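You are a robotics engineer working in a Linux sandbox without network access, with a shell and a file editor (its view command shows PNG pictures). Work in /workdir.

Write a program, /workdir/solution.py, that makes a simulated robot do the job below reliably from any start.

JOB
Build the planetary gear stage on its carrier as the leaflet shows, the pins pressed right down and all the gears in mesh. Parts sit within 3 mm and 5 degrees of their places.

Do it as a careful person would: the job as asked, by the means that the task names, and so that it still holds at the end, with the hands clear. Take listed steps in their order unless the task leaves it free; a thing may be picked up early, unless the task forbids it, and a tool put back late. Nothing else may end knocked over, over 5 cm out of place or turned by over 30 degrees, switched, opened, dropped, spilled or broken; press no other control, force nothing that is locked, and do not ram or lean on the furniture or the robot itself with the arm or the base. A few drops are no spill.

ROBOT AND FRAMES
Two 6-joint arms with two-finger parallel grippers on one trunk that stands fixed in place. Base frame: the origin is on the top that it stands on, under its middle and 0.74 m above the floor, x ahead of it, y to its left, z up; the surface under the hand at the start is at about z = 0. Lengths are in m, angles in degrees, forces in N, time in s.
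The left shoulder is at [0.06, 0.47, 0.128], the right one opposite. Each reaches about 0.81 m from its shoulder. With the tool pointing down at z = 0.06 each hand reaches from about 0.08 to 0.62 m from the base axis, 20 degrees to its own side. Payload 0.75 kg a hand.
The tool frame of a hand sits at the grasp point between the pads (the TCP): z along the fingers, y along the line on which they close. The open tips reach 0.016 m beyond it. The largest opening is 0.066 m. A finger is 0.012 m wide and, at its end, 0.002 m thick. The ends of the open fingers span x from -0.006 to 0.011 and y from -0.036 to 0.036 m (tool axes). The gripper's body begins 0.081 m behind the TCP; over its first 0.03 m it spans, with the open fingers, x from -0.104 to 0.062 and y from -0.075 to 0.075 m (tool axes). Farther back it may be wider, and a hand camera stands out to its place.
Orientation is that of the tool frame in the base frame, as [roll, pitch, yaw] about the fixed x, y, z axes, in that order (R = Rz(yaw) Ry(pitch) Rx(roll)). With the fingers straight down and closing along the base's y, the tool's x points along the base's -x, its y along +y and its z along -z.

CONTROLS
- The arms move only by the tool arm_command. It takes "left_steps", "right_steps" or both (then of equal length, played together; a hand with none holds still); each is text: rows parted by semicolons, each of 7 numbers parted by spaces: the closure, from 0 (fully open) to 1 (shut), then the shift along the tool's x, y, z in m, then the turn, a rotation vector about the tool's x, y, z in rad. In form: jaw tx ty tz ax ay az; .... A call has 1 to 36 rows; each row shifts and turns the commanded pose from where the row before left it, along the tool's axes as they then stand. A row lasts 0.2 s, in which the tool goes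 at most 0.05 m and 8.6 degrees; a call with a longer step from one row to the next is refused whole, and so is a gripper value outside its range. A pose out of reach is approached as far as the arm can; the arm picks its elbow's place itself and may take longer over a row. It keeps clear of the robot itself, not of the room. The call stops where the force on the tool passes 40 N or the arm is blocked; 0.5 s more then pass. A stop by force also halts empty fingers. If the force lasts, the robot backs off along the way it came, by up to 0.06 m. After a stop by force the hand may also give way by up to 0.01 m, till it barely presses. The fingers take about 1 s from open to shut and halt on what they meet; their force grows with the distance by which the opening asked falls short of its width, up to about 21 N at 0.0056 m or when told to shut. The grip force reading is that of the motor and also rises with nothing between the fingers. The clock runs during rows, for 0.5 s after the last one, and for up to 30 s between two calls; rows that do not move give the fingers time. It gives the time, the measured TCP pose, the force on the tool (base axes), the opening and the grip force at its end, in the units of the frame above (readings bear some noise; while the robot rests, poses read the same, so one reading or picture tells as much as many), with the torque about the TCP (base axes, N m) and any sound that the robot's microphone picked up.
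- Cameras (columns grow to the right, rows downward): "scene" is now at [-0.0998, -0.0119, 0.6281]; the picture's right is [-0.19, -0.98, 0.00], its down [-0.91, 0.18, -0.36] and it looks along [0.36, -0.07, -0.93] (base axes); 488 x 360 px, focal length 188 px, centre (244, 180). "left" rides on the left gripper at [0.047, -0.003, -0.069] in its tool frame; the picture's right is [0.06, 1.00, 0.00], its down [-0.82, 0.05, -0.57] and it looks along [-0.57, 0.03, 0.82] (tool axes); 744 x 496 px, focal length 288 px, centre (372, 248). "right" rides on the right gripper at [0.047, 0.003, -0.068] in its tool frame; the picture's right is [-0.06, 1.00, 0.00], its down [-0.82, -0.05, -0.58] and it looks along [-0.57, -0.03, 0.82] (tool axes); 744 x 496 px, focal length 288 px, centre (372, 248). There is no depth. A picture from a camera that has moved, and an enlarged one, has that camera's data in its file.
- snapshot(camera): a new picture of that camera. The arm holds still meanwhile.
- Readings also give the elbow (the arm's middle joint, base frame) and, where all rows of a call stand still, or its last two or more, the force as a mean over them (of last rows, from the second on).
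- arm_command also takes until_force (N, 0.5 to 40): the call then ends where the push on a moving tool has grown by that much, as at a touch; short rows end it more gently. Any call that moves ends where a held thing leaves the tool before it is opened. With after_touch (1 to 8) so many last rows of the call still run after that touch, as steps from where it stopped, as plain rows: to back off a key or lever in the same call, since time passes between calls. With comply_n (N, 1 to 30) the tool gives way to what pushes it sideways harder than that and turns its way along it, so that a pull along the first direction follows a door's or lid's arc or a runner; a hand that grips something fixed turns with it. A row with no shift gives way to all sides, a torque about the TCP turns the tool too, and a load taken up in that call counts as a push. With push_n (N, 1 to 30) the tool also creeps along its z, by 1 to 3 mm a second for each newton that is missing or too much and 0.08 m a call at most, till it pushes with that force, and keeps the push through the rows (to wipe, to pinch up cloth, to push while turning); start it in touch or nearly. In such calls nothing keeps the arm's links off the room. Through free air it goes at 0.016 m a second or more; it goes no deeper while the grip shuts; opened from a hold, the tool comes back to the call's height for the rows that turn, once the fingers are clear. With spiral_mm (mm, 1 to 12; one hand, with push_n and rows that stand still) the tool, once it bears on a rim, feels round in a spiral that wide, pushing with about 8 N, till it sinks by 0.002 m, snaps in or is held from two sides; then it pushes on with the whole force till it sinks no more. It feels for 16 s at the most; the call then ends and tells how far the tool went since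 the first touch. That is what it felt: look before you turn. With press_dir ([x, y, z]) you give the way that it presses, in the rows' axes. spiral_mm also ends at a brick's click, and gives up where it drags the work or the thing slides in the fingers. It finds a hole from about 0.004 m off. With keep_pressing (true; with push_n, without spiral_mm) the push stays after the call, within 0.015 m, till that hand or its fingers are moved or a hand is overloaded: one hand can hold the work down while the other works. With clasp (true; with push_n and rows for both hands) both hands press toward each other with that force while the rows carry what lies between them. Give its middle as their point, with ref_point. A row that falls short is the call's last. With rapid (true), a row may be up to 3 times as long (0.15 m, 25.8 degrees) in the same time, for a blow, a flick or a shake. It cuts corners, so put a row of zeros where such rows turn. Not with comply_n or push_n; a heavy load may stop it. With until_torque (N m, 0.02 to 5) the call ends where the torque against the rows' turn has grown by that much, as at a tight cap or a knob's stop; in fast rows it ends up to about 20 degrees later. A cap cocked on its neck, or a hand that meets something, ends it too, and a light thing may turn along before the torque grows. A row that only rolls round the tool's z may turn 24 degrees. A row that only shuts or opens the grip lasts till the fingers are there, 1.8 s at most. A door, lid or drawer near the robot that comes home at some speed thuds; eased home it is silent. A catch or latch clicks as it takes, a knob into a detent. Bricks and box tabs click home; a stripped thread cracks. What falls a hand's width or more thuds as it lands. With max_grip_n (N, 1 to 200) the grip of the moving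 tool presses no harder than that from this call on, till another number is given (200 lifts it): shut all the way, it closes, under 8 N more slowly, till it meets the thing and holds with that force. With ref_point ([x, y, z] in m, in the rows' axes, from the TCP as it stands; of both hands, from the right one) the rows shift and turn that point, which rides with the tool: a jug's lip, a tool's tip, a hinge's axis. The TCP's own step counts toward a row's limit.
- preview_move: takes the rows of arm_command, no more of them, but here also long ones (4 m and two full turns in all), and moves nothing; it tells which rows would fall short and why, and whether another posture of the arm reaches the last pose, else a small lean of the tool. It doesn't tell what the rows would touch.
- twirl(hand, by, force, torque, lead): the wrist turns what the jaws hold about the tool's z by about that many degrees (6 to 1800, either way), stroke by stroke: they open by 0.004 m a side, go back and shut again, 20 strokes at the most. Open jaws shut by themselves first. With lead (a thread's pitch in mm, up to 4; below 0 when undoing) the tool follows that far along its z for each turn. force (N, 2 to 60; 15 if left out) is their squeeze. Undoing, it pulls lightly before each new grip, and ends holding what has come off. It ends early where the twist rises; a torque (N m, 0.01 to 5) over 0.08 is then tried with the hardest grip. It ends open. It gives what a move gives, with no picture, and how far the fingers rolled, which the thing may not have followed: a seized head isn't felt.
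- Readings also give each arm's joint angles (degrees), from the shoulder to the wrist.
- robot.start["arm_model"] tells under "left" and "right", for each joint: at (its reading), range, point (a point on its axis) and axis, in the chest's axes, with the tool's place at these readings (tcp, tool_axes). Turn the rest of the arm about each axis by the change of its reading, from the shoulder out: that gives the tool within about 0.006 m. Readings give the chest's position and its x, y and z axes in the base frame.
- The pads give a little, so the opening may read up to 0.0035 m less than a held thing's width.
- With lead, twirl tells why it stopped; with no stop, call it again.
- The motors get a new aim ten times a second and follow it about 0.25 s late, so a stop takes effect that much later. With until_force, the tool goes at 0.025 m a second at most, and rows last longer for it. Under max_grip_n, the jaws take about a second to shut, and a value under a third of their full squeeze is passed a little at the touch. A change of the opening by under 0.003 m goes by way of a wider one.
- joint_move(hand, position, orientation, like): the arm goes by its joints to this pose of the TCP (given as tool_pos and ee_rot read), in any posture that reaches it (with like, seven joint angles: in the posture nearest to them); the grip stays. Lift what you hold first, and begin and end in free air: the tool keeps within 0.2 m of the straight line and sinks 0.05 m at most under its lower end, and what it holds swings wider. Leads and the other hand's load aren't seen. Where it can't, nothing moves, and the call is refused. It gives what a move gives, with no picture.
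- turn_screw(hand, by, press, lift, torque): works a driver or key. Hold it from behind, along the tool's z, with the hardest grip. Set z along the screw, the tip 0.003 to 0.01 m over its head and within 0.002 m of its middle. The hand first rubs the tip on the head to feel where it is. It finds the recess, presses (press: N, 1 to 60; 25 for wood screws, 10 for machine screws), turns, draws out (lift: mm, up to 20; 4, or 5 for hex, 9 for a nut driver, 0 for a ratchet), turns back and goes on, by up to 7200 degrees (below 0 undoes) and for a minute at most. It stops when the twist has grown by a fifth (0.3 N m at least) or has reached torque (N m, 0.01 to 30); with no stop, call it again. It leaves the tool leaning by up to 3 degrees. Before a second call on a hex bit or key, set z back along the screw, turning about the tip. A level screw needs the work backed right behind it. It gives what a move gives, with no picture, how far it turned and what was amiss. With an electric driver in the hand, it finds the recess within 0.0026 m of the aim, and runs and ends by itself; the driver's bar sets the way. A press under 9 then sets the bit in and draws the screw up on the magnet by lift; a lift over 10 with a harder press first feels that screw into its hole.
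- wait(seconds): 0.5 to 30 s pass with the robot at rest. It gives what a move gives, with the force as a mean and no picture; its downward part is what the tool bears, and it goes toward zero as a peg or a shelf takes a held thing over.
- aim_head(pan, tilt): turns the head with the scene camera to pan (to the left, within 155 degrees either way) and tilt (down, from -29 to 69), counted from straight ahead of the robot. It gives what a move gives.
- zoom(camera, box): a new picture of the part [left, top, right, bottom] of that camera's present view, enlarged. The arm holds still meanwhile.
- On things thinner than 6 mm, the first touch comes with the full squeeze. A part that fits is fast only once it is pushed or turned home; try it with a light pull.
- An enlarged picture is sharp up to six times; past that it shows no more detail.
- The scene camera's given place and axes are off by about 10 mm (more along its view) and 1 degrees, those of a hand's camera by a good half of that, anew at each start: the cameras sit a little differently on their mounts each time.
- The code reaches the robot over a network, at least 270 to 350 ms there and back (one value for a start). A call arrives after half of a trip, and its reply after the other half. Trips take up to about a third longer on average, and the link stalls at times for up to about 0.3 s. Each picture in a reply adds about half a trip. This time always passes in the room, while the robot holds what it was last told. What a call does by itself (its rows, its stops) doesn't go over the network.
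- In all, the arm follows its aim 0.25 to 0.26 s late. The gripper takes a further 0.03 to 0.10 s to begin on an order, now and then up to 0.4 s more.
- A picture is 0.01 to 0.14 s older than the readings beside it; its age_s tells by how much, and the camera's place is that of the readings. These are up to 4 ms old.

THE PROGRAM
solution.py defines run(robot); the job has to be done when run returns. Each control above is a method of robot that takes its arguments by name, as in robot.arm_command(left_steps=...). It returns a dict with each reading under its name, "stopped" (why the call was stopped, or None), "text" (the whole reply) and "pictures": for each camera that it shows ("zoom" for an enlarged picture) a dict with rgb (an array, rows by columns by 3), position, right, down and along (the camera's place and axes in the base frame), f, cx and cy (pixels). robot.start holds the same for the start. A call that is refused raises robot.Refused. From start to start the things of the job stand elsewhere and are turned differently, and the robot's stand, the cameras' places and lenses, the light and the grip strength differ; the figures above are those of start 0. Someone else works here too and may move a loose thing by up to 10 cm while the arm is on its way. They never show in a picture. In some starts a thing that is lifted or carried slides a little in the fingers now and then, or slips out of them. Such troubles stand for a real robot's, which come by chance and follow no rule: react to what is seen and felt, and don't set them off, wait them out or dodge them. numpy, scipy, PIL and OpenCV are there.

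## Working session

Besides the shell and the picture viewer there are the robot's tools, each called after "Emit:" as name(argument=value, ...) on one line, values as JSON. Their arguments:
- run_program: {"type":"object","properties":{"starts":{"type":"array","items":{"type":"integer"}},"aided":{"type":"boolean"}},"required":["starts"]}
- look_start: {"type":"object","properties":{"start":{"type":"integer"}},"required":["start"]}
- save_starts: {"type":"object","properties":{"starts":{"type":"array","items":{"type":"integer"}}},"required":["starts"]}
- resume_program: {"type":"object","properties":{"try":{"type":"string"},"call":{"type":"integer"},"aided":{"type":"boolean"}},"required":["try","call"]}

Start 0 reads:
clock: 0.0
left_tool_pos: [0.3963, 0.4704, 0.267]
left_ee_rot: [-179.9, -0.8, 180.0]
left_force: [-0.4, -0.5, 0.5]
left_wrist_torque: [0.02, -0.04, 0.03]
left_gripper_width: 0.066
left_finger_force: 0.0
left_joint angles: [-0.1, -3.4, 0.0, 86.6, 0.1, 97.8, -0.2]
left_elbow: [0.102, 0.47, 0.431]
right_tool_pos: [0.3773, -0.4351, 0.2728]
right_ee_rot: [180.0, -0.8, -179.9]
right_force: [-0.1, 1.0, -0.5]
right_wrist_torque: [0.0, 0.06, -0.01]
right_gripper_width: 0.066
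right_finger_force: 0.1
right_joint angles: [6.2, -6.6, 0.0, 88.9, 0.1, 98.5, 6.1]
right_elbow: [0.085, -0.467, 0.4329]
chest position: [-0.0001, -0.0, 0.128]
chest axes: [[1.0, 0.0, 0.0], [0.0, 1.0, 0.0], [0.0, 0.0, 1.0]]
head pan, tilt: [-11.2, 68.8]
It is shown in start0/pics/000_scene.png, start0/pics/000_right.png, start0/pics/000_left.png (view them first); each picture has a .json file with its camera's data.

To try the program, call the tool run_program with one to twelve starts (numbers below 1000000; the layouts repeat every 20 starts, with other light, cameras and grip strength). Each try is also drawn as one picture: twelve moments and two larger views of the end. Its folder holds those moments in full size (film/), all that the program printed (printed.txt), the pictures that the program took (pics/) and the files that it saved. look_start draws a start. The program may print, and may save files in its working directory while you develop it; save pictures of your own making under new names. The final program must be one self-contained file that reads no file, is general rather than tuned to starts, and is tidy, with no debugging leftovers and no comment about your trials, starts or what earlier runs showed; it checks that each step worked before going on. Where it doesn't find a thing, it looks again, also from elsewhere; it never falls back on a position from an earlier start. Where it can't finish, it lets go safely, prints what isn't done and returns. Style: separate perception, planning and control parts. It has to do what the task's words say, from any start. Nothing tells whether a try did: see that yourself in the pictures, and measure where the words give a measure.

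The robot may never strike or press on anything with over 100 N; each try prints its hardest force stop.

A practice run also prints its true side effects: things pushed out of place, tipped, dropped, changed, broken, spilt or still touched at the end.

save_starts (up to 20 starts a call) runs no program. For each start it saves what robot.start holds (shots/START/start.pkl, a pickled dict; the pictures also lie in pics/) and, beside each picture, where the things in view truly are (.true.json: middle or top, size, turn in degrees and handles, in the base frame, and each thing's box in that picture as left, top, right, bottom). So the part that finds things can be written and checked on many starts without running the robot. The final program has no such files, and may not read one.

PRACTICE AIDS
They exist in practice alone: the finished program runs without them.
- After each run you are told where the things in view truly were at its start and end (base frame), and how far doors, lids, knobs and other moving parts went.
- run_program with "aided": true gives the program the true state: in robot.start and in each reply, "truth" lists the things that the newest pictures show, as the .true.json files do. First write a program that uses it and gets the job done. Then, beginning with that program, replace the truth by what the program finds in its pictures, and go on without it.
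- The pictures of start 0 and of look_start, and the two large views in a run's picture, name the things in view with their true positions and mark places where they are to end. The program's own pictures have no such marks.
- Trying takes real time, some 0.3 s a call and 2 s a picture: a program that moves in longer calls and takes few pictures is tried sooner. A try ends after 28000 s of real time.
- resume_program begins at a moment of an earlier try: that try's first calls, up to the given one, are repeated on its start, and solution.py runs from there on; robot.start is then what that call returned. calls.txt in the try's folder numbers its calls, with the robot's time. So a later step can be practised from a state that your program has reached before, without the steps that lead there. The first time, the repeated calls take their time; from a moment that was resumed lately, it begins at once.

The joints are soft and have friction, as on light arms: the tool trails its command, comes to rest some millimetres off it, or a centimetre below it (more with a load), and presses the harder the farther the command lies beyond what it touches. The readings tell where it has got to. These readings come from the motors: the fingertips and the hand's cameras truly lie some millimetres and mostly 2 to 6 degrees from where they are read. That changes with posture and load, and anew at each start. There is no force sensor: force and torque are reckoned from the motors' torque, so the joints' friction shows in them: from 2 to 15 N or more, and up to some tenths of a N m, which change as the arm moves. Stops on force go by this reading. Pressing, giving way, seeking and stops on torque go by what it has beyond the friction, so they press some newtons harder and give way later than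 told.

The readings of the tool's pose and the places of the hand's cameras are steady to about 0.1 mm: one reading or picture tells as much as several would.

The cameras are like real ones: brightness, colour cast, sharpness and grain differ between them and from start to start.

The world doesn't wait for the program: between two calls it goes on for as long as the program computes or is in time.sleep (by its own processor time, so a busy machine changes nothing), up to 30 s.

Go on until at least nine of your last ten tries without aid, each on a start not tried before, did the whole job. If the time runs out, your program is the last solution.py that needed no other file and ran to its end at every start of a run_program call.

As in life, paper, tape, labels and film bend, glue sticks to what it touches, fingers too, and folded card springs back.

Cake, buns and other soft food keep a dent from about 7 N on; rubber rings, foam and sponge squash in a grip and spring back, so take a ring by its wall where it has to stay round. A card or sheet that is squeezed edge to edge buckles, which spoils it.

```bash
cd /workdir; ls -laR . | head -50; cat start0/pics/*.json; nproc; free -g; python3 -c "import cv2, scipy, numpy, sys; print(cv2.__version__, scipy.__version__, numpy.__version__, sys.version)"
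```

```text
.:
total 16
drwxr-xr-x  4 agent agent 4096 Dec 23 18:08 .
drwxr-xr-x 22 root  root  4096 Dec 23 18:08 ..
drwxr-xr-x  2 agent agent 4096 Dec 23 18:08 pics
drwxr-xr-x  3 agent agent 4096 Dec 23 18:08 start0

./pics:
total 8
drwxr-xr-x 2 agent agent 4096 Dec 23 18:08 .
drwxr-xr-x 4 agent agent 4096 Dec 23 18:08 ..

./start0:
total 12
drwxr-xr-x 3 agent agent 4096 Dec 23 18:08 .
drwxr-xr-x 4 agent agent 4096 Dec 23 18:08 ..
drwxr-xr-x 2 agent agent 4096 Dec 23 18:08 pics

./start0/pics:
total 1136
drwxr-xr-x 2 agent agent   4096 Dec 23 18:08 .
drwxr-xr-x 3 agent agent   4096 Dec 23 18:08 ..
-rw-r--r-- 1 agent agent    197 Jan  1  1970 000_left.json
-rw-r--r-- 1 agent agent 444788 Jan  1  1970 000_left.png
-rw-r--r-- 1 agent agent    200 Jan  1  1970 000_right.json
-rw-r--r-- 1 agent agent 417104 Jan  1  1970 000_right.png
-rw-r--r-- 1 agent agent    200 Jan  1  1970 000_scene.json
-rw-r--r-- 1 agent agent 277968 Jan  1  1970 000_scene.png
{"position": [0.3499, 0.468, 0.3358], "right": [-0.0579, 0.9984, -0.0006], "down": [0.8246, 0.0481, 0.5636], "along": [0.5627, 0.0321, -0.826], "f": 287.6, "cx": 372.0, "cy": 248.0, "age_s": 0.025}{"position": [0.3316, -0.4319, 0.3419], "right": [0.0594, 0.9982, -0.001], "down": [0.8241, -0.0484, 0.5644], "along": [0.5633, -0.0343, -0.8255], "f": 287.6, "cx": 372.0, "cy": 248.0, "age_s": 0.043}{"position": [-0.0998, -0.0119, 0.6281], "right": [-0.1943, -0.9809, 0.0], "down": [-0.9143, 0.1811, -0.3624], "along": [0.3555, -0.0704, -0.932], "f": 187.5, "cx": 244.0, "cy": 180.0, "age_s": 0.037}2
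               total        used        free      shared  buff/cache   available
Mem:               3           0           3           0           0           3
Swap:              0           0           0
4.12.0 1.16.1 2.3.5 3.13.15 (main, Aug  5 2026, 12:25:43) [GCC 15.3.0]
```

View /workdir/start0/pics/000_scene.png

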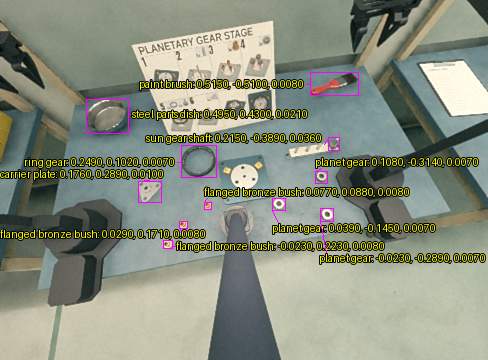

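View /workdir/start0/pics/000_right.png

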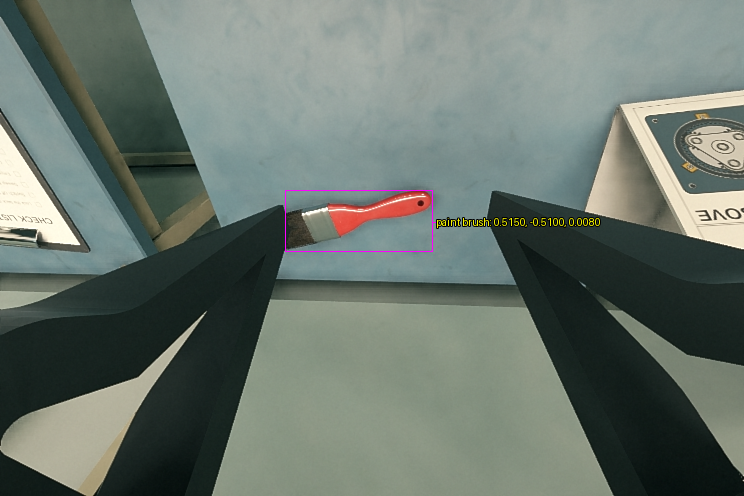

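View /workdir/start0/pics/000_left.png

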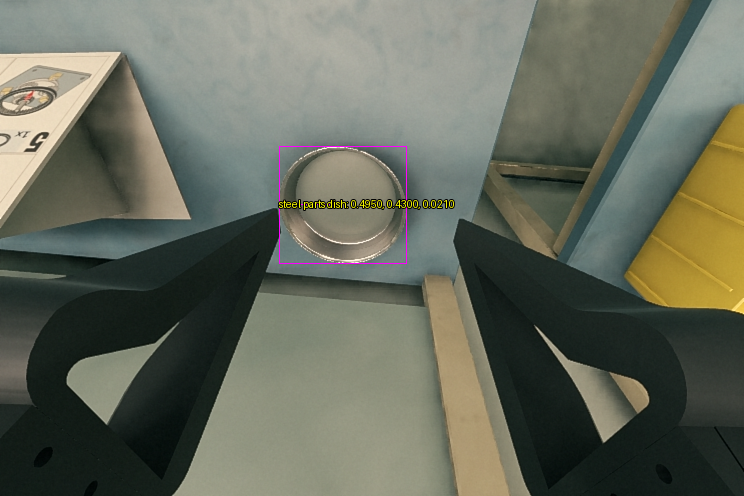

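Emit:
save_starts(starts=[0,1,2,3,4,5,6,7,8,9,10,11,12,13,14,15,16,17,18,19])

```text
shots/0: start.pkl, pics/000_scene.true.json, pics/000_right.true.json, pics/000_left.true.json
shots/1: start.pkl, pics/000_scene.true.json, pics/000_right.true.json, pics/000_left.true.json
shots/2: start.pkl, pics/000_scene.true.json, pics/000_right.true.json, pics/000_left.true.json
shots/3: start.pkl, pics/000_scene.true.json, pics/000_right.true.json, pics/000_left.true.json
shots/4: start.pkl, pics/000_scene.true.json, pics/000_right.true.json, pics/000_left.true.json
shots/5: start.pkl, pics/000_scene.true.json, pics/000_right.true.json, pics/000_left.true.json
shots/6: start.pkl, pics/000_scene.true.json, pics/000_right.true.json, pics/000_left.true.json
shots/7: start.pkl, pics/000_scene.true.json, pics/000_right.true.json, pics/000_left.true.json
shots/8: start.pkl, pics/000_scene.true.json, pics/000_right.true.json, pics/000_left.true.json
shots/9: start.pkl, pics/000_scene.true.json, pics/000_right.true.json, pics/000_left.true.json
shots/10: start.pkl, pics/000_scene.true.json, pics/000_right.true.json, pics/000_left.true.json
shots/11: start.pkl, pics/000_scene.true.json, pics/000_right.true.json, pics/000_left.true.json
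shots/12: start.pkl, pics/000_scene.true.json, pics/000_right.true.json, pics/000_left.true.json
shots/13: start.pkl, pics/000_scene.true.json, pics/000_right.true.json, pics/000_left.true.json
shots/14: start.pkl, pics/000_scene.true.json, pics/000_right.true.json, pics/000_left.true.json
shots/15: start.pkl, pics/000_scene.true.json, pics/000_right.true.json, pics/000_left.true.json
shots/16: start.pkl, pics/000_scene.true.json, pics/000_right.true.json, pics/000_left.true.json
shots/17: start.pkl, pics/000_scene.true.json, pics/000_right.true.json, pics/000_left.true.json
shots/18: start.pkl, pics/000_scene.true.json, pics/000_right.true.json, pics/000_left.true.json
shots/19: start.pkl, pics/000_scene.true.json, pics/000_right.true.json, pics/000_left.true.json
```

Emit:
look_start(start=1)

```text
clock: 0.0
left_tool_pos: [0.3966, 0.4696, 0.2743]
left_ee_rot: [179.8, -0.7, -180.0]
left_force: [-0.3, -0.2, 0.1]
left_wrist_torque: [-0.01, 0.06, 0.01]
left_gripper_width: 0.0661
left_finger_force: 0.1
left_joint angles: [0.2, -3.2, 0.0, 84.9, -0.1, 99.0, 0.1]
left_elbow: [0.1018, 0.4701, 0.4311]
right_tool_pos: [0.2546, -0.3907, 0.2798]
right_ee_rot: [-179.7, -0.6, -180.0]
right_force: [-0.6, 0.0, 1.1]
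right_wrist_torque: [-0.04, 0.06, 0.0]
right_gripper_width: 0.0661
right_finger_force: 0.1
right_joint angles: [22.2, -26.8, 0.0, 105.9, -0.1, 101.6, 22.2]
right_elbow: [-0.0161, -0.501, 0.423]
chest position: [-0.0, -0.0002, 0.1278]
chest axes: [[1.0, 0.0004, 0.0], [-0.0004, 1.0, 0.0], [0.0, 0.0, 1.0]]
head pan, tilt: [-0.9, 68.8]
pictures: runs/002_start1/pics/000_scene.png, runs/002_start1/pics/000_right.png, runs/002_start1/pics/000_left.png
```

```bash
cd /workdir; ls shots/0 shots/0/pics runs/*; python3 -m json.tool shots/0/pics/000_scene.true.json; python3 -c "
import pickle
s=pickle.load(open('shots/0/start.pkl','rb'))
for k,v in s.items():
    if k=='pictures':
        for c,p in v.items(): print(c,{a:(b if a!='rgb' else b.shape) for a,b in p.items()})
    else: print(k,repr(v))
"
```

```text
runs/002_start1:
pics

shots/0:
pics
start.pkl

shots/0/pics:
000_left.json
000_left.png
000_left.true.json
000_right.json
000_right.png
000_right.true.json
000_scene.json
000_scene.png
000_scene.true.json
{
    "time_s": 0.0,
    "things": [
        {
            "name": "flanged bronze bush",
            "centre": [
                0.077,
                0.088,
                0.008
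            ],
            "size": [
                0.024,
                0.024,
                0.016
            ],
            "yaw": -70.0,
            "tilt": 0,
            "foot_top_z": [
                0.0,
                0.017
            ],
            "box": [
                204,
                202,
                211,
                209
            ]
        },
        {
            "name": "planet gear",
            "centre": [
                0.039,
                -0.145,
                0.007
            ],
            "size": [
                0.039,
                0.039,
                0.014
            ],
            "yaw": -62.0,
            "tilt": 0,
            "foot_top_z": [
                0.0,
                0.014
            ],
            "box": [
                272,
                198,
                285,
                210
            ]
        },
        {
            "name": "flanged bronze bush",
            "centre": [
                0.029,
                0.171,
                0.008
            ],
            "size": [
                0.024,
                0.024,
                0.016
            ],
            "yaw": -88.0,
            "tilt": 0,
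            "foot_top_z": [
                0.0,
                0.017
            ],
            "box": [
                179,
                221,
                187,
                228
            ]
        },
        {
            "name": "planet gear",
            "centre": [
                0.108,
                -0.314,
                0.007
            ],
            "size": [
                0.039,
                0.039,
                0.014
            ],
            "yaw": -75.0,
            "tilt": 0,
            "foot_top_z": [
                0.0,
                0.014
            ],
            "box": [
                315,
                171,
                327,
                183
            ]
        },
        {
            "name": "flanged bronze bush",
            "centre": [
                -0.023,
                0.223,
                0.008
            ],
            "size": [
                0.024,
                0.024,
                0.016
            ],
            "yaw": -67.0,
            "tilt": 0,
            "foot_top_z": [
                0.0,
                0.017
            ],
            "box": [
                163,
                240,
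                172,
                248
            ]
        },
        {
            "name": "planet gear",
            "centre": [
                -0.023,
                -0.289,
                0.007
            ],
            "size": [
                0.039,
                0.039,
                0.014
            ],
            "yaw": -106.0,
            "tilt": 0,
            "foot_top_z": [
                0.0,
                0.014
            ],
            "box": [
                320,
                208,
                333,
                221
            ]
        },
        {
            "name": "sun gear shaft",
            "centre": [
                0.215,
                -0.389,
                0.036
            ],
            "size": [
                0.033,
                0.033,
                0.06
            ],
            "yaw": -90.0,
            "tilt": 0,
            "foot_top_z": [
                0.006,
                0.066
            ],
            "box": [
                328,
                137,
                339,
                150
            ]
        },
        {
            "name": "carrier plate",
            "centre": [
                0.176,
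                0.289,
                0.01
            ],
            "size": [
                0.082,
                0.074,
                0.02
            ],
            "yaw": -45.0,
            "tilt": 0,
            "foot_top_z": [
                0.0,
                0.02
            ],
            "box": [
                138,
                181,
                161,
                202
            ]
        },
        {
            "name": "ring gear",
            "centre": [
                0.249,
                0.102,
                0.007
            ],
            "size": [
                0.124,
                0.124,
                0.014
            ],
            "yaw": -102.0,
            "tilt": 0,
            "foot_top_z": [
                0.0,
                0.014
            ],
            "box": [
                181,
                145,
                216,
                177
            ]
        },
        {
            "name": "steel parts dish",
            "centre": [
                0.495,
                0.43,
                0.021
            ],
            "size": [
                0.15,
                0.146,
                0.042
            ],
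            "yaw": -90.0,
            "tilt": 0,
            "foot_top_z": [
                0.0,
                0.042
            ],
            "box": [
                86,
                99,
                128,
                133
            ]
        },
        {
            "name": "paint brush",
            "centre": [
                0.515,
                -0.51,
                0.008
            ],
            "size": [
                0.22,
                0.051,
                0.017
            ],
            "yaw": -76.0,
            "tilt": 0,
            "foot_top_z": [
                0.0,
                0.017
            ],
            "handles": [
                [
                    0.499,
                    -0.448,
                    0.008
                ]
            ],
            "box": [
                310,
                72,
                358,
                95
            ]
        }
    ]
}
stopped None
text 'clock: 0.0\nleft_tool_pos: [0.3963, 0.4704, 0.267]\nleft_ee_rot: [-179.9, -0.8, 180.0]\nleft_force: [-0.4, -0.5, 0.5]\nleft_wrist_torque: [0.02, -0.04, 0.03]\nleft_gripper_width: 0.066\nleft_finger_force: 0.0\nleft_joint angles: [-0.1, -3.4, 0.0, 86.6, 0.1, 97.8, -0.2]\nleft_elbow: [0.102, 0.47, 0.431]\nright_tool_pos: [0.3773, -0.4351, 0.2728]\nright_ee_rot: [180.0, -0.8, -179.9]\nright_force: [-0.1, 1.0, -0.5]\nright_wrist_torque: [0.0, 0.06, -0.01]\nright_gripper_width: 0.066\nright_finger_force: 0.1\nright_joint angles: [6.2, -6.6, 0.0, 88.9, 0.1, 98.5, 6.1]\nright_elbow: [0.085, -0.467, 0.4329]\nchest position: [-0.0001, -0.0, 0.128]\nchest axes: [[1.0, 0.0, 0.0], [0.0, 1.0, 0.0], [0.0, 0.0, 1.0]]\nhead pan, tilt: [-11.2, 68.8]'
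clock 0.0
left_tool_pos [0.3963, 0.4704, 0.267]
left_ee_rot [-179.9, -0.8, 180.0]
left_force [-0.4, -0.5, 0.5]
left_wrist_torque [0.02, -0.04, 0.03]
left_gripper_width 0.066
left_finger_force 0.0
left_joint angles [-0.1, -3.4, 0.0, 86.6, 0.1, 97.8, -0.2]
left_elbow [0.102, 0.47, 0.431]
right_tool_pos [0.3773, -0.4351, 0.2728]
right_ee_rot [180.0, -0.8, -179.9]
right_force [-0.1, 1.0, -0.5]
right_wrist_torque [0.0, 0.06, -0.01]
right_gripper_width 0.066
right_finger_force 0.1
right_joint angles [6.2, -6.6, 0.0, 88.9, 0.1, 98.5, 6.1]
right_elbow [0.085, -0.467, 0.4329]
chest position [-0.0001, -0.0, 0.128]
chest axes [[1.0, 0.0, 0.0], [0.0, 1.0, 0.0], [0.0, 0.0, 1.0]]
head pan, tilt [-11.2, 68.8]
scene {'position': array([-0.0998, -0.0119,  0.6281]), 'right': array([-0.1943, -0.9809,  0.    ]), 'down': array([-0.9143,  0.1811, -0.3624]), 'along': array([ 0.3555, -0.0704, -0.932 ]), 'f': 187.5, 'cx': 244.0, 'cy': 180.0, 'age_s': 0.037, 'rgb': (360, 488, 3)}
right {'position': array([ 0.3316, -0.4319,  0.3419]), 'right': array([ 0.0594,  0.9982, -0.001 ]), 'down': array([ 0.8241, -0.0484,  0.5644]), 'along': array([ 0.5633, -0.0343, -0.8255]), 'f': 287.6, 'cx': 372.0, 'cy': 248.0, 'age_s': 0.043, 'rgb': (496, 744, 3)}
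left {'position': array([0.3499, 0.468 , 0.3358]), 'right': array([-5.790e-02,  9.984e-01, -6.000e-04]), 'down': array([0.8246, 0.0481, 0.5636]), 'along': array([ 0.5627,  0.0321, -0.826 ]), 'f': 287.6, 'cx': 372.0, 'cy': 248.0, 'age_s': 0.025, 'rgb': (496, 744, 3)}
arm_model {'left': {'at': [-0.12, -3.43, 0.0, 86.56, 0.07, 97.76, -0.2], 'range': [[-175.0, 175.0], [-104.0, 70.0], [0.0, 0.0], [2.0, 178.0], [-175.0, 175.0], [-105.0, 126.0], [-175.0, 175.0]], 'point': [[0.06, 0.47, -0.048], [0.06, 0.47, 0.0], [0.06, 0.47, 0.0], [0.1015, 0.4701, 0.3031], [0.3001, 0.4705, 0.327], [0.3994, 0.4707, 0.3389], [0.3977, 0.4706, 0.2342]], 'axis': [[0.0, 0.0, -1.0], [-0.0021, 1.0, 0.0], [0.0, 0.0, 0.0], [-0.0021, 1.0, 0.0], [-0.9928, -0.0021, -0.1196], [-0.0019, 1.0, -0.0012], [0.0156, 0.0012, 0.9999]], 'slides': [False, False, False, False, False, False, False], 'tcp': [0.3963, 0.4705, 0.1392], 'tool_axes': [[-0.9999, 0.0007, 0.0148], [0.0007, 1.0, -0.0012], [-0.0148, -0.0012, -0.9999]]}, 'right': {'at': [6.22, -6.56, 0.0, 88.94, 0.09, 98.45, 6.09], 'range': [[-175.0, 175.0], [-104.0, 70.0], [0.0, 0.0], [2.0, 178.0], [-175.0, 175.0], [-105.0, 126.0], [-175.0, 175.0]], 'point': [[0.06, -0.47, -0.048], [0.06, -0.47, 0.0], [0.06, -0.47, 0.0], [0.0847, -0.4673, 0.3049], [0.2818, -0.4458, 0.3314], [0.3803, -0.4351, 0.3446], [0.3788, -0.4351, 0.2399]], 'axis': [[0.0, 0.0, 1.0], [-0.1083, 0.9941, 0.0], [0.0, 0.0, 0.0], [-0.1083, 0.9941, 0.0], [0.9853, 0.1073, 0.1326], [-0.1085, 0.9941, 0.0015], [-0.0147, -0.0001, -0.9999]], 'slides': [False, False, False, False, False, False, False], 'tcp': [0.3775, -0.4351, 0.1449], 'tool_axes': [[-0.9999, -0.0016, 0.0139], [-0.0016, 1.0, -0.0001], [-0.0139, -0.0001, -0.9999]]}}
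```

View /workdir/runs/002_start1/pics/000_scene.png

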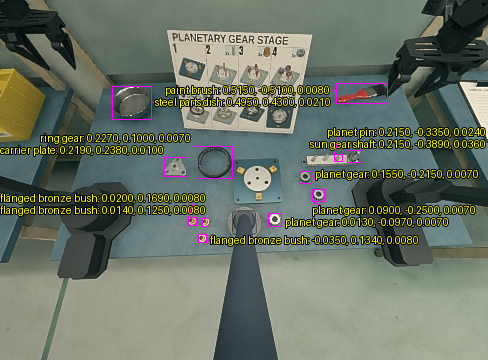

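```bash
cd /workdir; cat > solution.py <<'E'
import numpy as np
from PIL import Image
def run(robot):
    print(robot.start.get('truth'))
    boxes={'leaf':[160,20,320,140],'l1':[160,25,242,86],'l2':[238,25,320,86],'l3':[160,78,242,140],'l4':[238,78,320,140],'car':[218,150,300,211],'rack':[292,130,374,191],'ring':[158,135,240,196],'bush':[160,200,242,261]}
    for k,b in boxes.items():
        r=robot.zoom(camera='scene',box=b)
        p=r['pictures']['zoom']
        print(k,{a:(v if a!='rgb' else v.shape) for a,v in p.items()}, r.keys())
        Image.fromarray(p['rgb']).save('z_%s.png'%k)
    print(r['text'])
    print([a for a in dir(robot) if not a.startswith('_')])
E
python3 - <<'E'
import json,collections
d=collections.defaultdict(list)
for i in range(20):
    t=json.load(open(f'/workdir/shots/{i}/pics/000_scene.true.json'))
    print(i,[ (k) for k in t if k not in('things','time_s')])
    for o in t['things']:
        d[o['name']].append((i,o['centre'],o['size'],o['yaw'],o['tilt']))
for k,v in d.items():
    print(k,len(v))
    for x in v: print('   ',x)
E
```

```text
0 []
1 []
2 []
3 []
4 []
5 []
6 []
7 []
8 []
9 []
10 []
11 []
12 []
13 []
14 []
15 []
16 []
17 []
18 []
19 []
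flanged bronze bush 60
    (0, [0.077, 0.088, 0.008], [0.024, 0.024, 0.016], -70.0, 0)
    (0, [0.029, 0.171, 0.008], [0.024, 0.024, 0.016], -88.0, 0)
    (0, [-0.023, 0.223, 0.008], [0.024, 0.024, 0.016], -67.0, 0)
    (1, [0.014, 0.125, 0.008], [0.024, 0.024, 0.016], -90.0, 0)
    (1, [-0.035, 0.134, 0.008], [0.024, 0.024, 0.016], -53.0, 0)
    (1, [0.02, 0.169, 0.008], [0.024, 0.024, 0.016], -110.0, 0)
    (2, [0.023, 0.172, 0.008], [0.024, 0.024, 0.016], -128.0, 0)
    (2, [-0.023, 0.192, 0.008], [0.024, 0.024, 0.016], -84.0, 0)
    (2, [0.082, 0.266, 0.008], [0.024, 0.024, 0.016], -89.0, 0)
    (3, [0.033, 0.095, 0.008], [0.024, 0.024, 0.016], -114.0, 0)
    (3, [0.11, 0.072, 0.008], [0.024, 0.024, 0.016], -91.0, 0)
    (3, [0.008, 0.162, 0.008], [0.024, 0.024, 0.016], -117.0, 0)
    (4, [0.001, 0.098, 0.008], [0.024, 0.024, 0.016], -115.0, 0)
    (4, [0.094, 0.188, 0.008], [0.024, 0.024, 0.016], -67.0, 0)
    (4, [0.14, 0.273, 0.008], [0.024, 0.024, 0.016], -107.0, 0)
    (5, [0.044, 0.186, 0.008], [0.024, 0.024, 0.016], -124.0, 0)
    (5, [-0.026, 0.187, 0.008], [0.024, 0.024, 0.016], -103.0, 0)
    (5, [0.041, 0.309, 0.008], [0.024, 0.024, 0.016], -124.0, 0)
    (6, [0.052, 0.11, 0.008], [0.024, 0.024, 0.016], -105.0, 0)
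    (6, [-0.007, 0.098, 0.008], [0.024, 0.024, 0.016], -121.0, 0)
    (6, [-0.029, 0.256, 0.008], [0.024, 0.024, 0.016], -95.0, 0)
    (7, [0.1, 0.144, 0.008], [0.024, 0.024, 0.016], -95.0, 0)
    (7, [0.023, 0.096, 0.008], [0.024, 0.024, 0.016], -66.0, 0)
    (7, [0.065, 0.288, 0.008], [0.024, 0.024, 0.016], -109.0, 0)
    (8, [0.096, 0.112, 0.008], [0.024, 0.024, 0.016], -53.0, 0)
    (8, [0.037, 0.19, 0.008], [0.024, 0.024, 0.016], -117.0, 0)
    (8, [-0.033, 0.237, 0.008], [0.024, 0.024, 0.016], -52.0, 0)
    (9, [0.08, 0.224, 0.008], [0.024, 0.024, 0.016], -81.0, 0)
    (9, [0.018, 0.3, 0.008], [0.024, 0.024, 0.016], -105.0, 0)
    (9, [-0.041, 0.259, 0.008], [0.024, 0.024, 0.016], -121.0, 0)
    (10, [0.012, 0.096, 0.008], [0.024, 0.024, 0.016], -105.0, 0)
    (10, [0.032, 0.23, 0.008], [0.024, 0.024, 0.016], -93.0, 0)
    (10, [0.02, 0.325, 0.008], [0.024, 0.024, 0.016], -79.0, 0)
    (11, [0.024, 0.218, 0.008], [0.024, 0.024, 0.016], -86.0, 0)
    (11, [0.076, 0.179, 0.008], [0.024, 0.024, 0.016], -121.0, 0)
    (11, [0.07, 0.296, 0.008], [0.024, 0.024, 0.016], -72.0, 0)
    (12, [0.117, 0.08, 0.008], [0.024, 0.024, 0.016], -104.0, 0)
    (12, [0.108, 0.226, 0.008], [0.024, 0.024, 0.016], -64.0, 0)
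    (12, [0.073, 0.292, 0.008], [0.024, 0.024, 0.016], -93.0, 0)
    (13, [0.002, 0.192, 0.008], [0.024, 0.024, 0.016], -76.0, 0)
    (13, [0.05, 0.193, 0.008], [0.024, 0.024, 0.016], -118.0, 0)
    (13, [-0.046, 0.273, 0.008], [0.024, 0.024, 0.016], -96.0, 0)
    (14, [0.041, 0.091, 0.008], [0.024, 0.024, 0.016], -66.0, 0)
    (14, [0.062, 0.177, 0.008], [0.024, 0.024, 0.016], -83.0, 0)
    (14, [-0.027, 0.12, 0.008], [0.024, 0.024, 0.016], -66.0, 0)
    (15, [0.05, 0.101, 0.008], [0.024, 0.024, 0.016], -110.0, 0)
    (15, [0.106, 0.218, 0.008], [0.024, 0.024, 0.016], -83.0, 0)
    (15, [-0.02, 0.24, 0.008], [0.024, 0.024, 0.016], -114.0, 0)
    (16, [0.25, -0.24, 0.008], [0.024, 0.024, 0.016], 104.0, 0)
    (16, [0.255, -0.319, 0.008], [0.024, 0.024, 0.016], 72.0, 0)
    (16, [0.141, -0.281, 0.008], [0.024, 0.024, 0.016], 73.0, 0)
    (17, [0.098, 0.135, 0.008], [0.024, 0.024, 0.016], -112.0, 0)
    (17, [0.149, 0.249, 0.008], [0.024, 0.024, 0.016], -54.0, 0)
    (17, [0.082, 0.3, 0.008], [0.024, 0.024, 0.016], -72.0, 0)
    (18, [0.116, 0.098, 0.008], [0.024, 0.024, 0.016], -62.0, 0)
    (18, [0.151, 0.25, 0.008], [0.024, 0.024, 0.016], -75.0, 0)
    (18, [0.038, 0.145, 0.008], [0.024, 0.024, 0.016], -64.0, 0)
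    (19, [0.052, 0.138, 0.008], [0.024, 0.024, 0.016], -116.0, 0)
    (19, [-0.002, 0.169, 0.008], [0.024, 0.024, 0.016], -94.0, 0)
    (19, [-0.023, 0.259, 0.008], [0.024, 0.024, 0.016], -91.0, 0)
planet gear 60
    (0, [0.039, -0.145, 0.007], [0.039, 0.039, 0.014], -62.0, 0)
    (0, [0.108, -0.314, 0.007], [0.039, 0.039, 0.014], -75.0, 0)
    (0, [-0.023, -0.289, 0.007], [0.039, 0.039, 0.014], -106.0, 0)
    (1, [0.013, -0.097, 0.007], [0.039, 0.039, 0.014], -74.0, 0)
    (1, [0.155, -0.215, 0.007], [0.039, 0.039, 0.014], -91.0, 0)
    (1, [0.09, -0.25, 0.007], [0.039, 0.039, 0.014], -43.0, 0)
    (2, [0.006, -0.119, 0.007], [0.039, 0.039, 0.014], -59.0, 0)
    (2, [0.102, -0.194, 0.007], [0.039, 0.039, 0.014], -117.0, 0)
    (2, [0.081, -0.312, 0.007], [0.039, 0.039, 0.014], -53.0, 0)
    (3, [0.119, -0.218, 0.007], [0.039, 0.039, 0.014], -110.0, 0)
    (3, [0.11, -0.303, 0.007], [0.039, 0.039, 0.014], -95.0, 0)
    (3, [0.02, -0.299, 0.007], [0.039, 0.039, 0.014], -43.0, 0)
    (4, [0.014, -0.101, 0.007], [0.039, 0.039, 0.014], -83.0, 0)
    (4, [0.107, -0.226, 0.007], [0.039, 0.039, 0.014], -62.0, 0)
    (4, [-0.008, -0.26, 0.007], [0.039, 0.039, 0.014], -45.0, 0)
    (5, [0.165, -0.06, 0.007], [0.039, 0.039, 0.014], -60.0, 0)
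    (5, [0.042, -0.186, 0.007], [0.039, 0.039, 0.014], -81.0, 0)
    (5, [0.129, -0.314, 0.007], [0.039, 0.039, 0.014], -112.0, 0)
    (6, [0.019, -0.111, 0.007], [0.039, 0.039, 0.014], -72.0, 0)
    (6, [0.075, -0.203, 0.007], [0.039, 0.039, 0.014], -118.0, 0)
    (6, [-0.028, -0.265, 0.007], [0.039, 0.039, 0.014], -42.0, 0)
    (7, [0.135, -0.174, 0.007], [0.039, 0.039, 0.014], -86.0, 0)
    (7, [0.014, -0.239, 0.007], [0.039, 0.039, 0.014], -97.0, 0)
    (7, [0.01, -0.318, 0.007], [0.039, 0.039, 0.014], -88.0, 0)
    (8, [0.139, -0.232, 0.007], [0.039, 0.039, 0.014], -76.0, 0)
    (8, [0.059, -0.251, 0.007], [0.039, 0.039, 0.014], -54.0, 0)
    (8, [0.127, -0.312, 0.007], [0.039, 0.039, 0.014], -79.0, 0)
    (9, [0.229, -0.064, 0.007], [0.039, 0.039, 0.014], -97.0, 0)
    (9, [0.059, -0.105, 0.007], [0.039, 0.039, 0.014], -66.0, 0)
    (9, [0.099, -0.308, 0.007], [0.039, 0.039, 0.014], -95.0, 0)
    (10, [-0.007, -0.158, 0.007], [0.039, 0.039, 0.014], -82.0, 0)
    (10, [0.123, -0.169, 0.007], [0.039, 0.039, 0.014], -47.0, 0)
    (10, [0.052, -0.214, 0.007], [0.039, 0.039, 0.014], -90.0, 0)
    (11, [0.033, -0.086, 0.007], [0.039, 0.039, 0.014], -70.0, 0)
    (11, [0.125, -0.192, 0.007], [0.039, 0.039, 0.014], -96.0, 0)
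    (11, [0.127, -0.316, 0.007], [0.039, 0.039, 0.014], -75.0, 0)
    (12, [-0.019, -0.151, 0.007], [0.039, 0.039, 0.014], -71.0, 0)
    (12, [0.115, -0.283, 0.007], [0.039, 0.039, 0.014], -109.0, 0)
    (12, [-0.007, -0.28, 0.007], [0.039, 0.039, 0.014], -99.0, 0)
    (13, [0.164, -0.1, 0.007], [0.039, 0.039, 0.014], -112.0, 0)
    (13, [0.083, -0.158, 0.007], [0.039, 0.039, 0.014], -58.0, 0)
    (13, [0.094, -0.279, 0.007], [0.039, 0.039, 0.014], -88.0, 0)
    (14, [0.143, -0.181, 0.007], [0.039, 0.039, 0.014], -58.0, 0)
    (14, [0.075, -0.284, 0.007], [0.039, 0.039, 0.014], -98.0, 0)
    (14, [0.007, -0.304, 0.007], [0.039, 0.039, 0.014], -72.0, 0)
    (15, [0.092, -0.146, 0.007], [0.039, 0.039, 0.014], -66.0, 0)
    (15, [0.11, -0.24, 0.007], [0.039, 0.039, 0.014], -71.0, 0)
    (15, [-0.023, -0.314, 0.007], [0.039, 0.039, 0.014], -106.0, 0)
    (16, [0.241, 0.057, 0.007], [0.039, 0.039, 0.014], 126.0, 0)
    (16, [0.24, 0.147, 0.007], [0.039, 0.039, 0.014], 112.0, 0)
    (16, [0.131, 0.145, 0.007], [0.039, 0.039, 0.014], 92.0, 0)
    (17, [0.18, -0.157, 0.007], [0.039, 0.039, 0.014], -102.0, 0)
    (17, [0.046, -0.249, 0.007], [0.039, 0.039, 0.014], -107.0, 0)
    (17, [0.143, -0.256, 0.007], [0.039, 0.039, 0.014], -108.0, 0)
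    (18, [0.041, -0.223, 0.007], [0.039, 0.039, 0.014], -79.0, 0)
    (18, [0.086, -0.29, 0.007], [0.039, 0.039, 0.014], -121.0, 0)
    (18, [0.154, -0.34, 0.007], [0.039, 0.039, 0.014], -69.0, 0)
    (19, [0.101, -0.173, 0.007], [0.039, 0.039, 0.014], -86.0, 0)
    (19, [0.058, -0.263, 0.007], [0.039, 0.039, 0.014], -90.0, 0)
    (19, [0.005, -0.339, 0.007], [0.039, 0.039, 0.014], -109.0, 0)
sun gear shaft 20
    (0, [0.215, -0.389, 0.036], [0.033, 0.033, 0.06], -90.0, 0)
    (1, [0.215, -0.389, 0.036], [0.033, 0.033, 0.06], -90.0, 0)
    (2, [0.215, -0.289, 0.036], [0.033, 0.033, 0.06], -90.0, 0)
    (3, [0.215, -0.389, 0.036], [0.033, 0.033, 0.06], -90.0, 0)
    (4, [0.215, -0.389, 0.036], [0.033, 0.033, 0.06], -90.0, 0)
    (5, [0.215, -0.289, 0.036], [0.033, 0.033, 0.06], -90.0, 0)
    (6, [0.215, -0.389, 0.036], [0.033, 0.033, 0.06], -90.0, 0)
    (7, [0.215, -0.389, 0.036], [0.033, 0.033, 0.06], -90.0, 0)
    (8, [0.215, -0.389, 0.036], [0.033, 0.033, 0.06], -90.0, 0)
    (9, [0.215, -0.289, 0.036], [0.033, 0.033, 0.06], -90.0, 0)
    (10, [0.215, -0.339, 0.036], [0.033, 0.033, 0.06], -90.0, 0)
    (11, [0.215, -0.289, 0.036], [0.033, 0.033, 0.06], -90.0, 0)
    (12, [0.215, -0.389, 0.036], [0.033, 0.033, 0.06], -90.0, 0)
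    (13, [0.215, -0.289, 0.036], [0.033, 0.033, 0.06], -90.0, 0)
    (14, [0.215, -0.389, 0.036], [0.033, 0.033, 0.06], -90.0, 0)
    (15, [0.215, -0.339, 0.036], [0.033, 0.033, 0.06], -90.0, 0)
    (16, [0.035, 0.239, 0.036], [0.033, 0.033, 0.06], 90.0, 0)
    (17, [0.215, -0.389, 0.036], [0.033, 0.033, 0.06], -90.0, 0)
    (18, [0.215, -0.389, 0.036], [0.033, 0.033, 0.06], -90.0, 0)
    (19, [0.215, -0.389, 0.036], [0.033, 0.033, 0.06], -90.0, 0)
carrier plate 20
    (0, [0.176, 0.289, 0.01], [0.082, 0.074, 0.02], -45.0, 0)
    (1, [0.219, 0.238, 0.01], [0.082, 0.074, 0.02], -95.0, 0)
    (2, [0.262, 0.368, 0.01], [0.082, 0.074, 0.02], -98.0, 0)
    (3, [0.23, 0.341, 0.01], [0.082, 0.074, 0.02], -97.0, 0)
    (4, [0.314, 0.284, 0.01], [0.082, 0.074, 0.02], -57.0, 0)
    (5, [0.188, 0.379, 0.01], [0.082, 0.074, 0.02], -99.0, 0)
    (6, [0.207, 0.299, 0.01], [0.082, 0.074, 0.02], -59.0, 0)
    (7, [0.218, 0.34, 0.01], [0.082, 0.074, 0.02], -47.0, 0)
    (8, [0.251, 0.322, 0.01], [0.082, 0.074, 0.02], -75.0, 0)
    (9, [0.247, 0.436, 0.01], [0.082, 0.074, 0.02], -42.0, 0)
    (10, [0.24, 0.309, 0.01], [0.082, 0.074, 0.02], -31.0, 0)
    (11, [0.24, 0.394, 0.01], [0.082, 0.074, 0.02], -83.0, 0)
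    (12, [0.191, 0.33, 0.01], [0.082, 0.074, 0.02], -33.0, 0)
    (13, [0.279, 0.417, 0.01], [0.082, 0.074, 0.02], -54.0, 0)
    (14, [0.191, 0.342, 0.01], [0.082, 0.074, 0.02], -70.0, 0)
    (15, [0.186, 0.337, 0.01], [0.082, 0.074, 0.02], -70.0, 0)
    (16, [0.199, -0.472, 0.01], [0.082, 0.074, 0.02], 92.0, 0)
    (17, [0.271, 0.308, 0.01], [0.082, 0.074, 0.02], -32.0, 0)
    (18, [0.295, 0.271, 0.01], [0.082, 0.074, 0.02], -98.0, 0)
    (19, [0.148, 0.317, 0.01], [0.082, 0.074, 0.02], -72.0, 0)
ring gear 20
    (0, [0.249, 0.102, 0.007], [0.124, 0.124, 0.014], -102.0, 0)
    (1, [0.227, 0.1, 0.007], [0.124, 0.124, 0.014], -101.0, 0)
    (2, [0.199, 0.219, 0.007], [0.124, 0.124, 0.014], -119.0, 0)
    (3, [0.221, 0.113, 0.007], [0.124, 0.124, 0.014], -93.0, 0)
    (4, [0.225, 0.104, 0.007], [0.124, 0.124, 0.014], -115.0, 0)
    (5, [0.198, 0.245, 0.007], [0.124, 0.124, 0.014], -84.0, 0)
    (6, [0.203, 0.105, 0.007], [0.124, 0.124, 0.014], -57.0, 0)
    (7, [0.217, 0.159, 0.007], [0.124, 0.124, 0.014], -81.0, 0)
    (8, [0.216, 0.133, 0.007], [0.124, 0.124, 0.014], -110.0, 0)
    (9, [0.195, 0.241, 0.007], [0.124, 0.124, 0.014], -107.0, 0)
    (10, [0.173, 0.172, 0.007], [0.124, 0.124, 0.014], -97.0, 0)
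    (11, [0.234, 0.21, 0.007], [0.124, 0.124, 0.014], -70.0, 0)
    (12, [0.221, 0.146, 0.007], [0.124, 0.124, 0.014], -84.0, 0)
    (13, [0.232, 0.21, 0.007], [0.124, 0.124, 0.014], -107.0, 0)
    (14, [0.196, 0.131, 0.007], [0.124, 0.124, 0.014], -104.0, 0)
    (15, [0.247, 0.168, 0.007], [0.124, 0.124, 0.014], -93.0, 0)
    (16, [0.02, -0.243, 0.007], [0.124, 0.124, 0.014], 64.0, 0)
    (17, [0.218, 0.122, 0.007], [0.124, 0.124, 0.014], -98.0, 0)
    (18, [0.244, 0.105, 0.007], [0.124, 0.124, 0.014], -74.0, 0)
    (19, [0.228, 0.14, 0.007], [0.124, 0.124, 0.014], -65.0, 0)
steel parts dish 17
    (0, [0.495, 0.43, 0.021], [0.15, 0.146, 0.042], -90.0, 0)
    (1, [0.495, 0.43, 0.021], [0.15, 0.146, 0.042], -90.0, 0)
    (2, [0.495, 0.53, 0.021], [0.15, 0.146, 0.042], -90.0, 0)
    (3, [0.495, 0.43, 0.021], [0.15, 0.146, 0.042], -90.0, 0)
    (4, [0.495, 0.43, 0.021], [0.15, 0.146, 0.042], -90.0, 0)
    (5, [0.495, 0.53, 0.021], [0.15, 0.146, 0.042], -90.0, 0)
    (6, [0.495, 0.43, 0.021], [0.15, 0.146, 0.042], -90.0, 0)
    (7, [0.495, 0.43, 0.021], [0.15, 0.146, 0.042], -90.0, 0)
    (8, [0.495, 0.43, 0.021], [0.15, 0.146, 0.042], -90.0, 0)
    (10, [0.495, 0.48, 0.021], [0.15, 0.146, 0.042], -90.0, 0)
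    (12, [0.495, 0.43, 0.021], [0.15, 0.146, 0.042], -90.0, 0)
    (13, [0.495, 0.53, 0.021], [0.15, 0.146, 0.042], -90.0, 0)
    (14, [0.495, 0.43, 0.021], [0.15, 0.146, 0.042], -90.0, 0)
    (15, [0.495, 0.48, 0.021], [0.15, 0.146, 0.042], -90.0, 0)
    (17, [0.495, 0.43, 0.021], [0.15, 0.146, 0.042], -90.0, 0)
    (18, [0.495, 0.43, 0.021], [0.15, 0.146, 0.042], -90.0, 0)
    (19, [0.495, 0.43, 0.021], [0.15, 0.146, 0.042], -90.0, 0)
paint brush 18
    (0, [0.515, -0.51, 0.008], [0.22, 0.051, 0.017], -76.0, 0)
    (1, [0.515, -0.51, 0.008], [0.22, 0.051, 0.017], -76.0, 0)
    (2, [0.515, -0.41, 0.008], [0.22, 0.051, 0.017], -76.0, 0)
    (3, [0.515, -0.51, 0.008], [0.22, 0.051, 0.017], -76.0, 0)
    (4, [0.515, -0.51, 0.008], [0.22, 0.051, 0.017], -76.0, 0)
    (5, [0.515, -0.41, 0.008], [0.22, 0.051, 0.017], -76.0, 0)
    (6, [0.515, -0.51, 0.008], [0.22, 0.051, 0.017], -76.0, 0)
    (7, [0.515, -0.51, 0.008], [0.22, 0.051, 0.017], -76.0, 0)
    (8, [0.515, -0.51, 0.008], [0.22, 0.051, 0.017], -76.0, 0)
    (9, [0.515, -0.41, 0.008], [0.22, 0.051, 0.017], -76.0, 0)
    (10, [0.515, -0.46, 0.008], [0.22, 0.051, 0.017], -76.0, 0)
    (11, [0.515, -0.41, 0.008], [0.22, 0.051, 0.017], -76.0, 0)
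    (13, [0.515, -0.41, 0.008], [0.22, 0.051, 0.017], -76.0, 0)
    (14, [0.515, -0.51, 0.008], [0.22, 0.051, 0.017], -76.0, 0)
    (15, [0.515, -0.46, 0.008], [0.22, 0.051, 0.017], -76.0, 0)
    (17, [0.515, -0.51, 0.008], [0.22, 0.051, 0.017], -76.0, 0)
    (18, [0.515, -0.51, 0.008], [0.22, 0.051, 0.017], -76.0, 0)
    (19, [0.515, -0.51, 0.008], [0.22, 0.051, 0.017], -76.0, 0)
planet pin 47
    (1, [0.215, -0.251, 0.024], [0.012, 0.012, 0.04], -90.0, 0)
    (1, [0.215, -0.293, 0.024], [0.012, 0.012, 0.04], -90.0, 0)
    (1, [0.215, -0.335, 0.024], [0.012, 0.012, 0.04], -90.0, 0)
    (3, [0.215, -0.251, 0.024], [0.012, 0.012, 0.04], -90.0, 0)
    (3, [0.215, -0.293, 0.024], [0.012, 0.012, 0.04], -90.0, 0)
    (3, [0.215, -0.335, 0.024], [0.012, 0.012, 0.04], -90.0, 0)
    (5, [0.215, -0.151, 0.024], [0.012, 0.012, 0.04], -90.0, 0)
    (5, [0.215, -0.193, 0.024], [0.012, 0.012, 0.04], -90.0, 0)
    (5, [0.215, -0.235, 0.024], [0.012, 0.012, 0.04], -90.0, 0)
    (6, [0.215, -0.251, 0.024], [0.012, 0.012, 0.04], -90.0, 0)
    (6, [0.215, -0.293, 0.024], [0.012, 0.012, 0.04], -90.0, 0)
    (6, [0.215, -0.335, 0.024], [0.012, 0.012, 0.04], -90.0, 0)
    (7, [0.215, -0.251, 0.024], [0.012, 0.012, 0.04], -90.0, 0)
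    (7, [0.215, -0.293, 0.024], [0.012, 0.012, 0.04], -90.0, 0)
    (7, [0.215, -0.335, 0.024], [0.012, 0.012, 0.04], -90.0, 0)
    (8, [0.215, -0.251, 0.024], [0.012, 0.012, 0.04], -90.0, 0)
    (8, [0.215, -0.293, 0.024], [0.012, 0.012, 0.04], -90.0, 0)
    (8, [0.215, -0.335, 0.024], [0.012, 0.012, 0.04], -90.0, 0)
    (9, [0.215, -0.235, 0.024], [0.012, 0.012, 0.04], -90.0, 0)
    (10, [0.215, -0.201, 0.024], [0.012, 0.012, 0.04], -90.0, 0)
    (10, [0.215, -0.243, 0.024], [0.012, 0.012, 0.04], -90.0, 0)
    (10, [0.215, -0.285, 0.024], [0.012, 0.012, 0.04], -90.0, 0)
    (11, [0.215, -0.151, 0.024], [0.012, 0.012, 0.04], -90.0, 0)
    (11, [0.215, -0.193, 0.024], [0.012, 0.012, 0.04], -90.0, 0)
    (11, [0.215, -0.235, 0.024], [0.012, 0.012, 0.04], -90.0, 0)
    (12, [0.215, -0.251, 0.024], [0.012, 0.012, 0.04], -90.0, 0)
    (12, [0.215, -0.293, 0.024], [0.012, 0.012, 0.04], -90.0, 0)
    (12, [0.215, -0.335, 0.024], [0.012, 0.012, 0.04], -90.0, 0)
    (13, [0.215, -0.151, 0.024], [0.012, 0.012, 0.04], -90.0, 0)
    (13, [0.215, -0.193, 0.024], [0.012, 0.012, 0.04], -90.0, 0)
    (13, [0.215, -0.235, 0.024], [0.012, 0.012, 0.04], -90.0, 0)
    (14, [0.215, -0.335, 0.024], [0.012, 0.012, 0.04], -90.0, 0)
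    (15, [0.215, -0.201, 0.024], [0.012, 0.012, 0.04], -90.0, 0)
    (15, [0.215, -0.243, 0.024], [0.012, 0.012, 0.04], -90.0, 0)
    (15, [0.215, -0.285, 0.024], [0.012, 0.012, 0.04], -90.0, 0)
    (16, [0.035, 0.101, 0.024], [0.012, 0.012, 0.04], 90.0, 0)
    (16, [0.035, 0.143, 0.024], [0.012, 0.012, 0.04], 90.0, 0)
    (16, [0.035, 0.185, 0.024], [0.012, 0.012, 0.04], 90.0, 0)
    (17, [0.215, -0.251, 0.024], [0.012, 0.012, 0.04], -90.0, 0)
    (17, [0.215, -0.293, 0.024], [0.012, 0.012, 0.04], -90.0, 0)
    (17, [0.215, -0.335, 0.024], [0.012, 0.012, 0.04], -90.0, 0)
    (18, [0.215, -0.251, 0.024], [0.012, 0.012, 0.04], -90.0, 0)
    (18, [0.215, -0.293, 0.024], [0.012, 0.012, 0.04], -90.0, 0)
    (18, [0.215, -0.335, 0.024], [0.012, 0.012, 0.04], -90.0, 0)
    (19, [0.215, -0.251, 0.024], [0.012, 0.012, 0.04], -90.0, 0)
    (19, [0.215, -0.293, 0.024], [0.012, 0.012, 0.04], -90.0, 0)
    (19, [0.215, -0.335, 0.024], [0.012, 0.012, 0.04], -90.0, 0)
gear stage leaflet 12
    (2, [0.458, 0.144, 0.133], [0.42, 0.193, 0.265], -84.0, 0)
    (3, [0.464, -0.139, 0.133], [0.42, 0.193, 0.265], -99.0, 0)
    (4, [0.462, -0.118, 0.133], [0.42, 0.193, 0.265], -78.0, 0)
    (6, [0.452, 0.062, 0.133], [0.42, 0.193, 0.265], -75.0, 0)
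    (8, [0.466, -0.079, 0.133], [0.42, 0.193, 0.265], -79.0, 0)
    (9, [0.456, 0.087, 0.133], [0.42, 0.193, 0.265], -92.0, 0)
    (10, [0.434, -0.102, 0.133], [0.42, 0.193, 0.265], -88.0, 0)
    (11, [0.431, 0.149, 0.133], [0.42, 0.193, 0.265], -91.0, 0)
    (12, [0.411, -0.028, 0.133], [0.42, 0.193, 0.265], -89.0, 0)
    (13, [0.461, 0.119, 0.133], [0.42, 0.193, 0.265], -98.0, 0)
    (15, [0.464, -0.054, 0.133], [0.42, 0.193, 0.265], -93.0, 0)
    (18, [0.476, -0.069, 0.133], [0.42, 0.193, 0.265], -81.0, 0)
```

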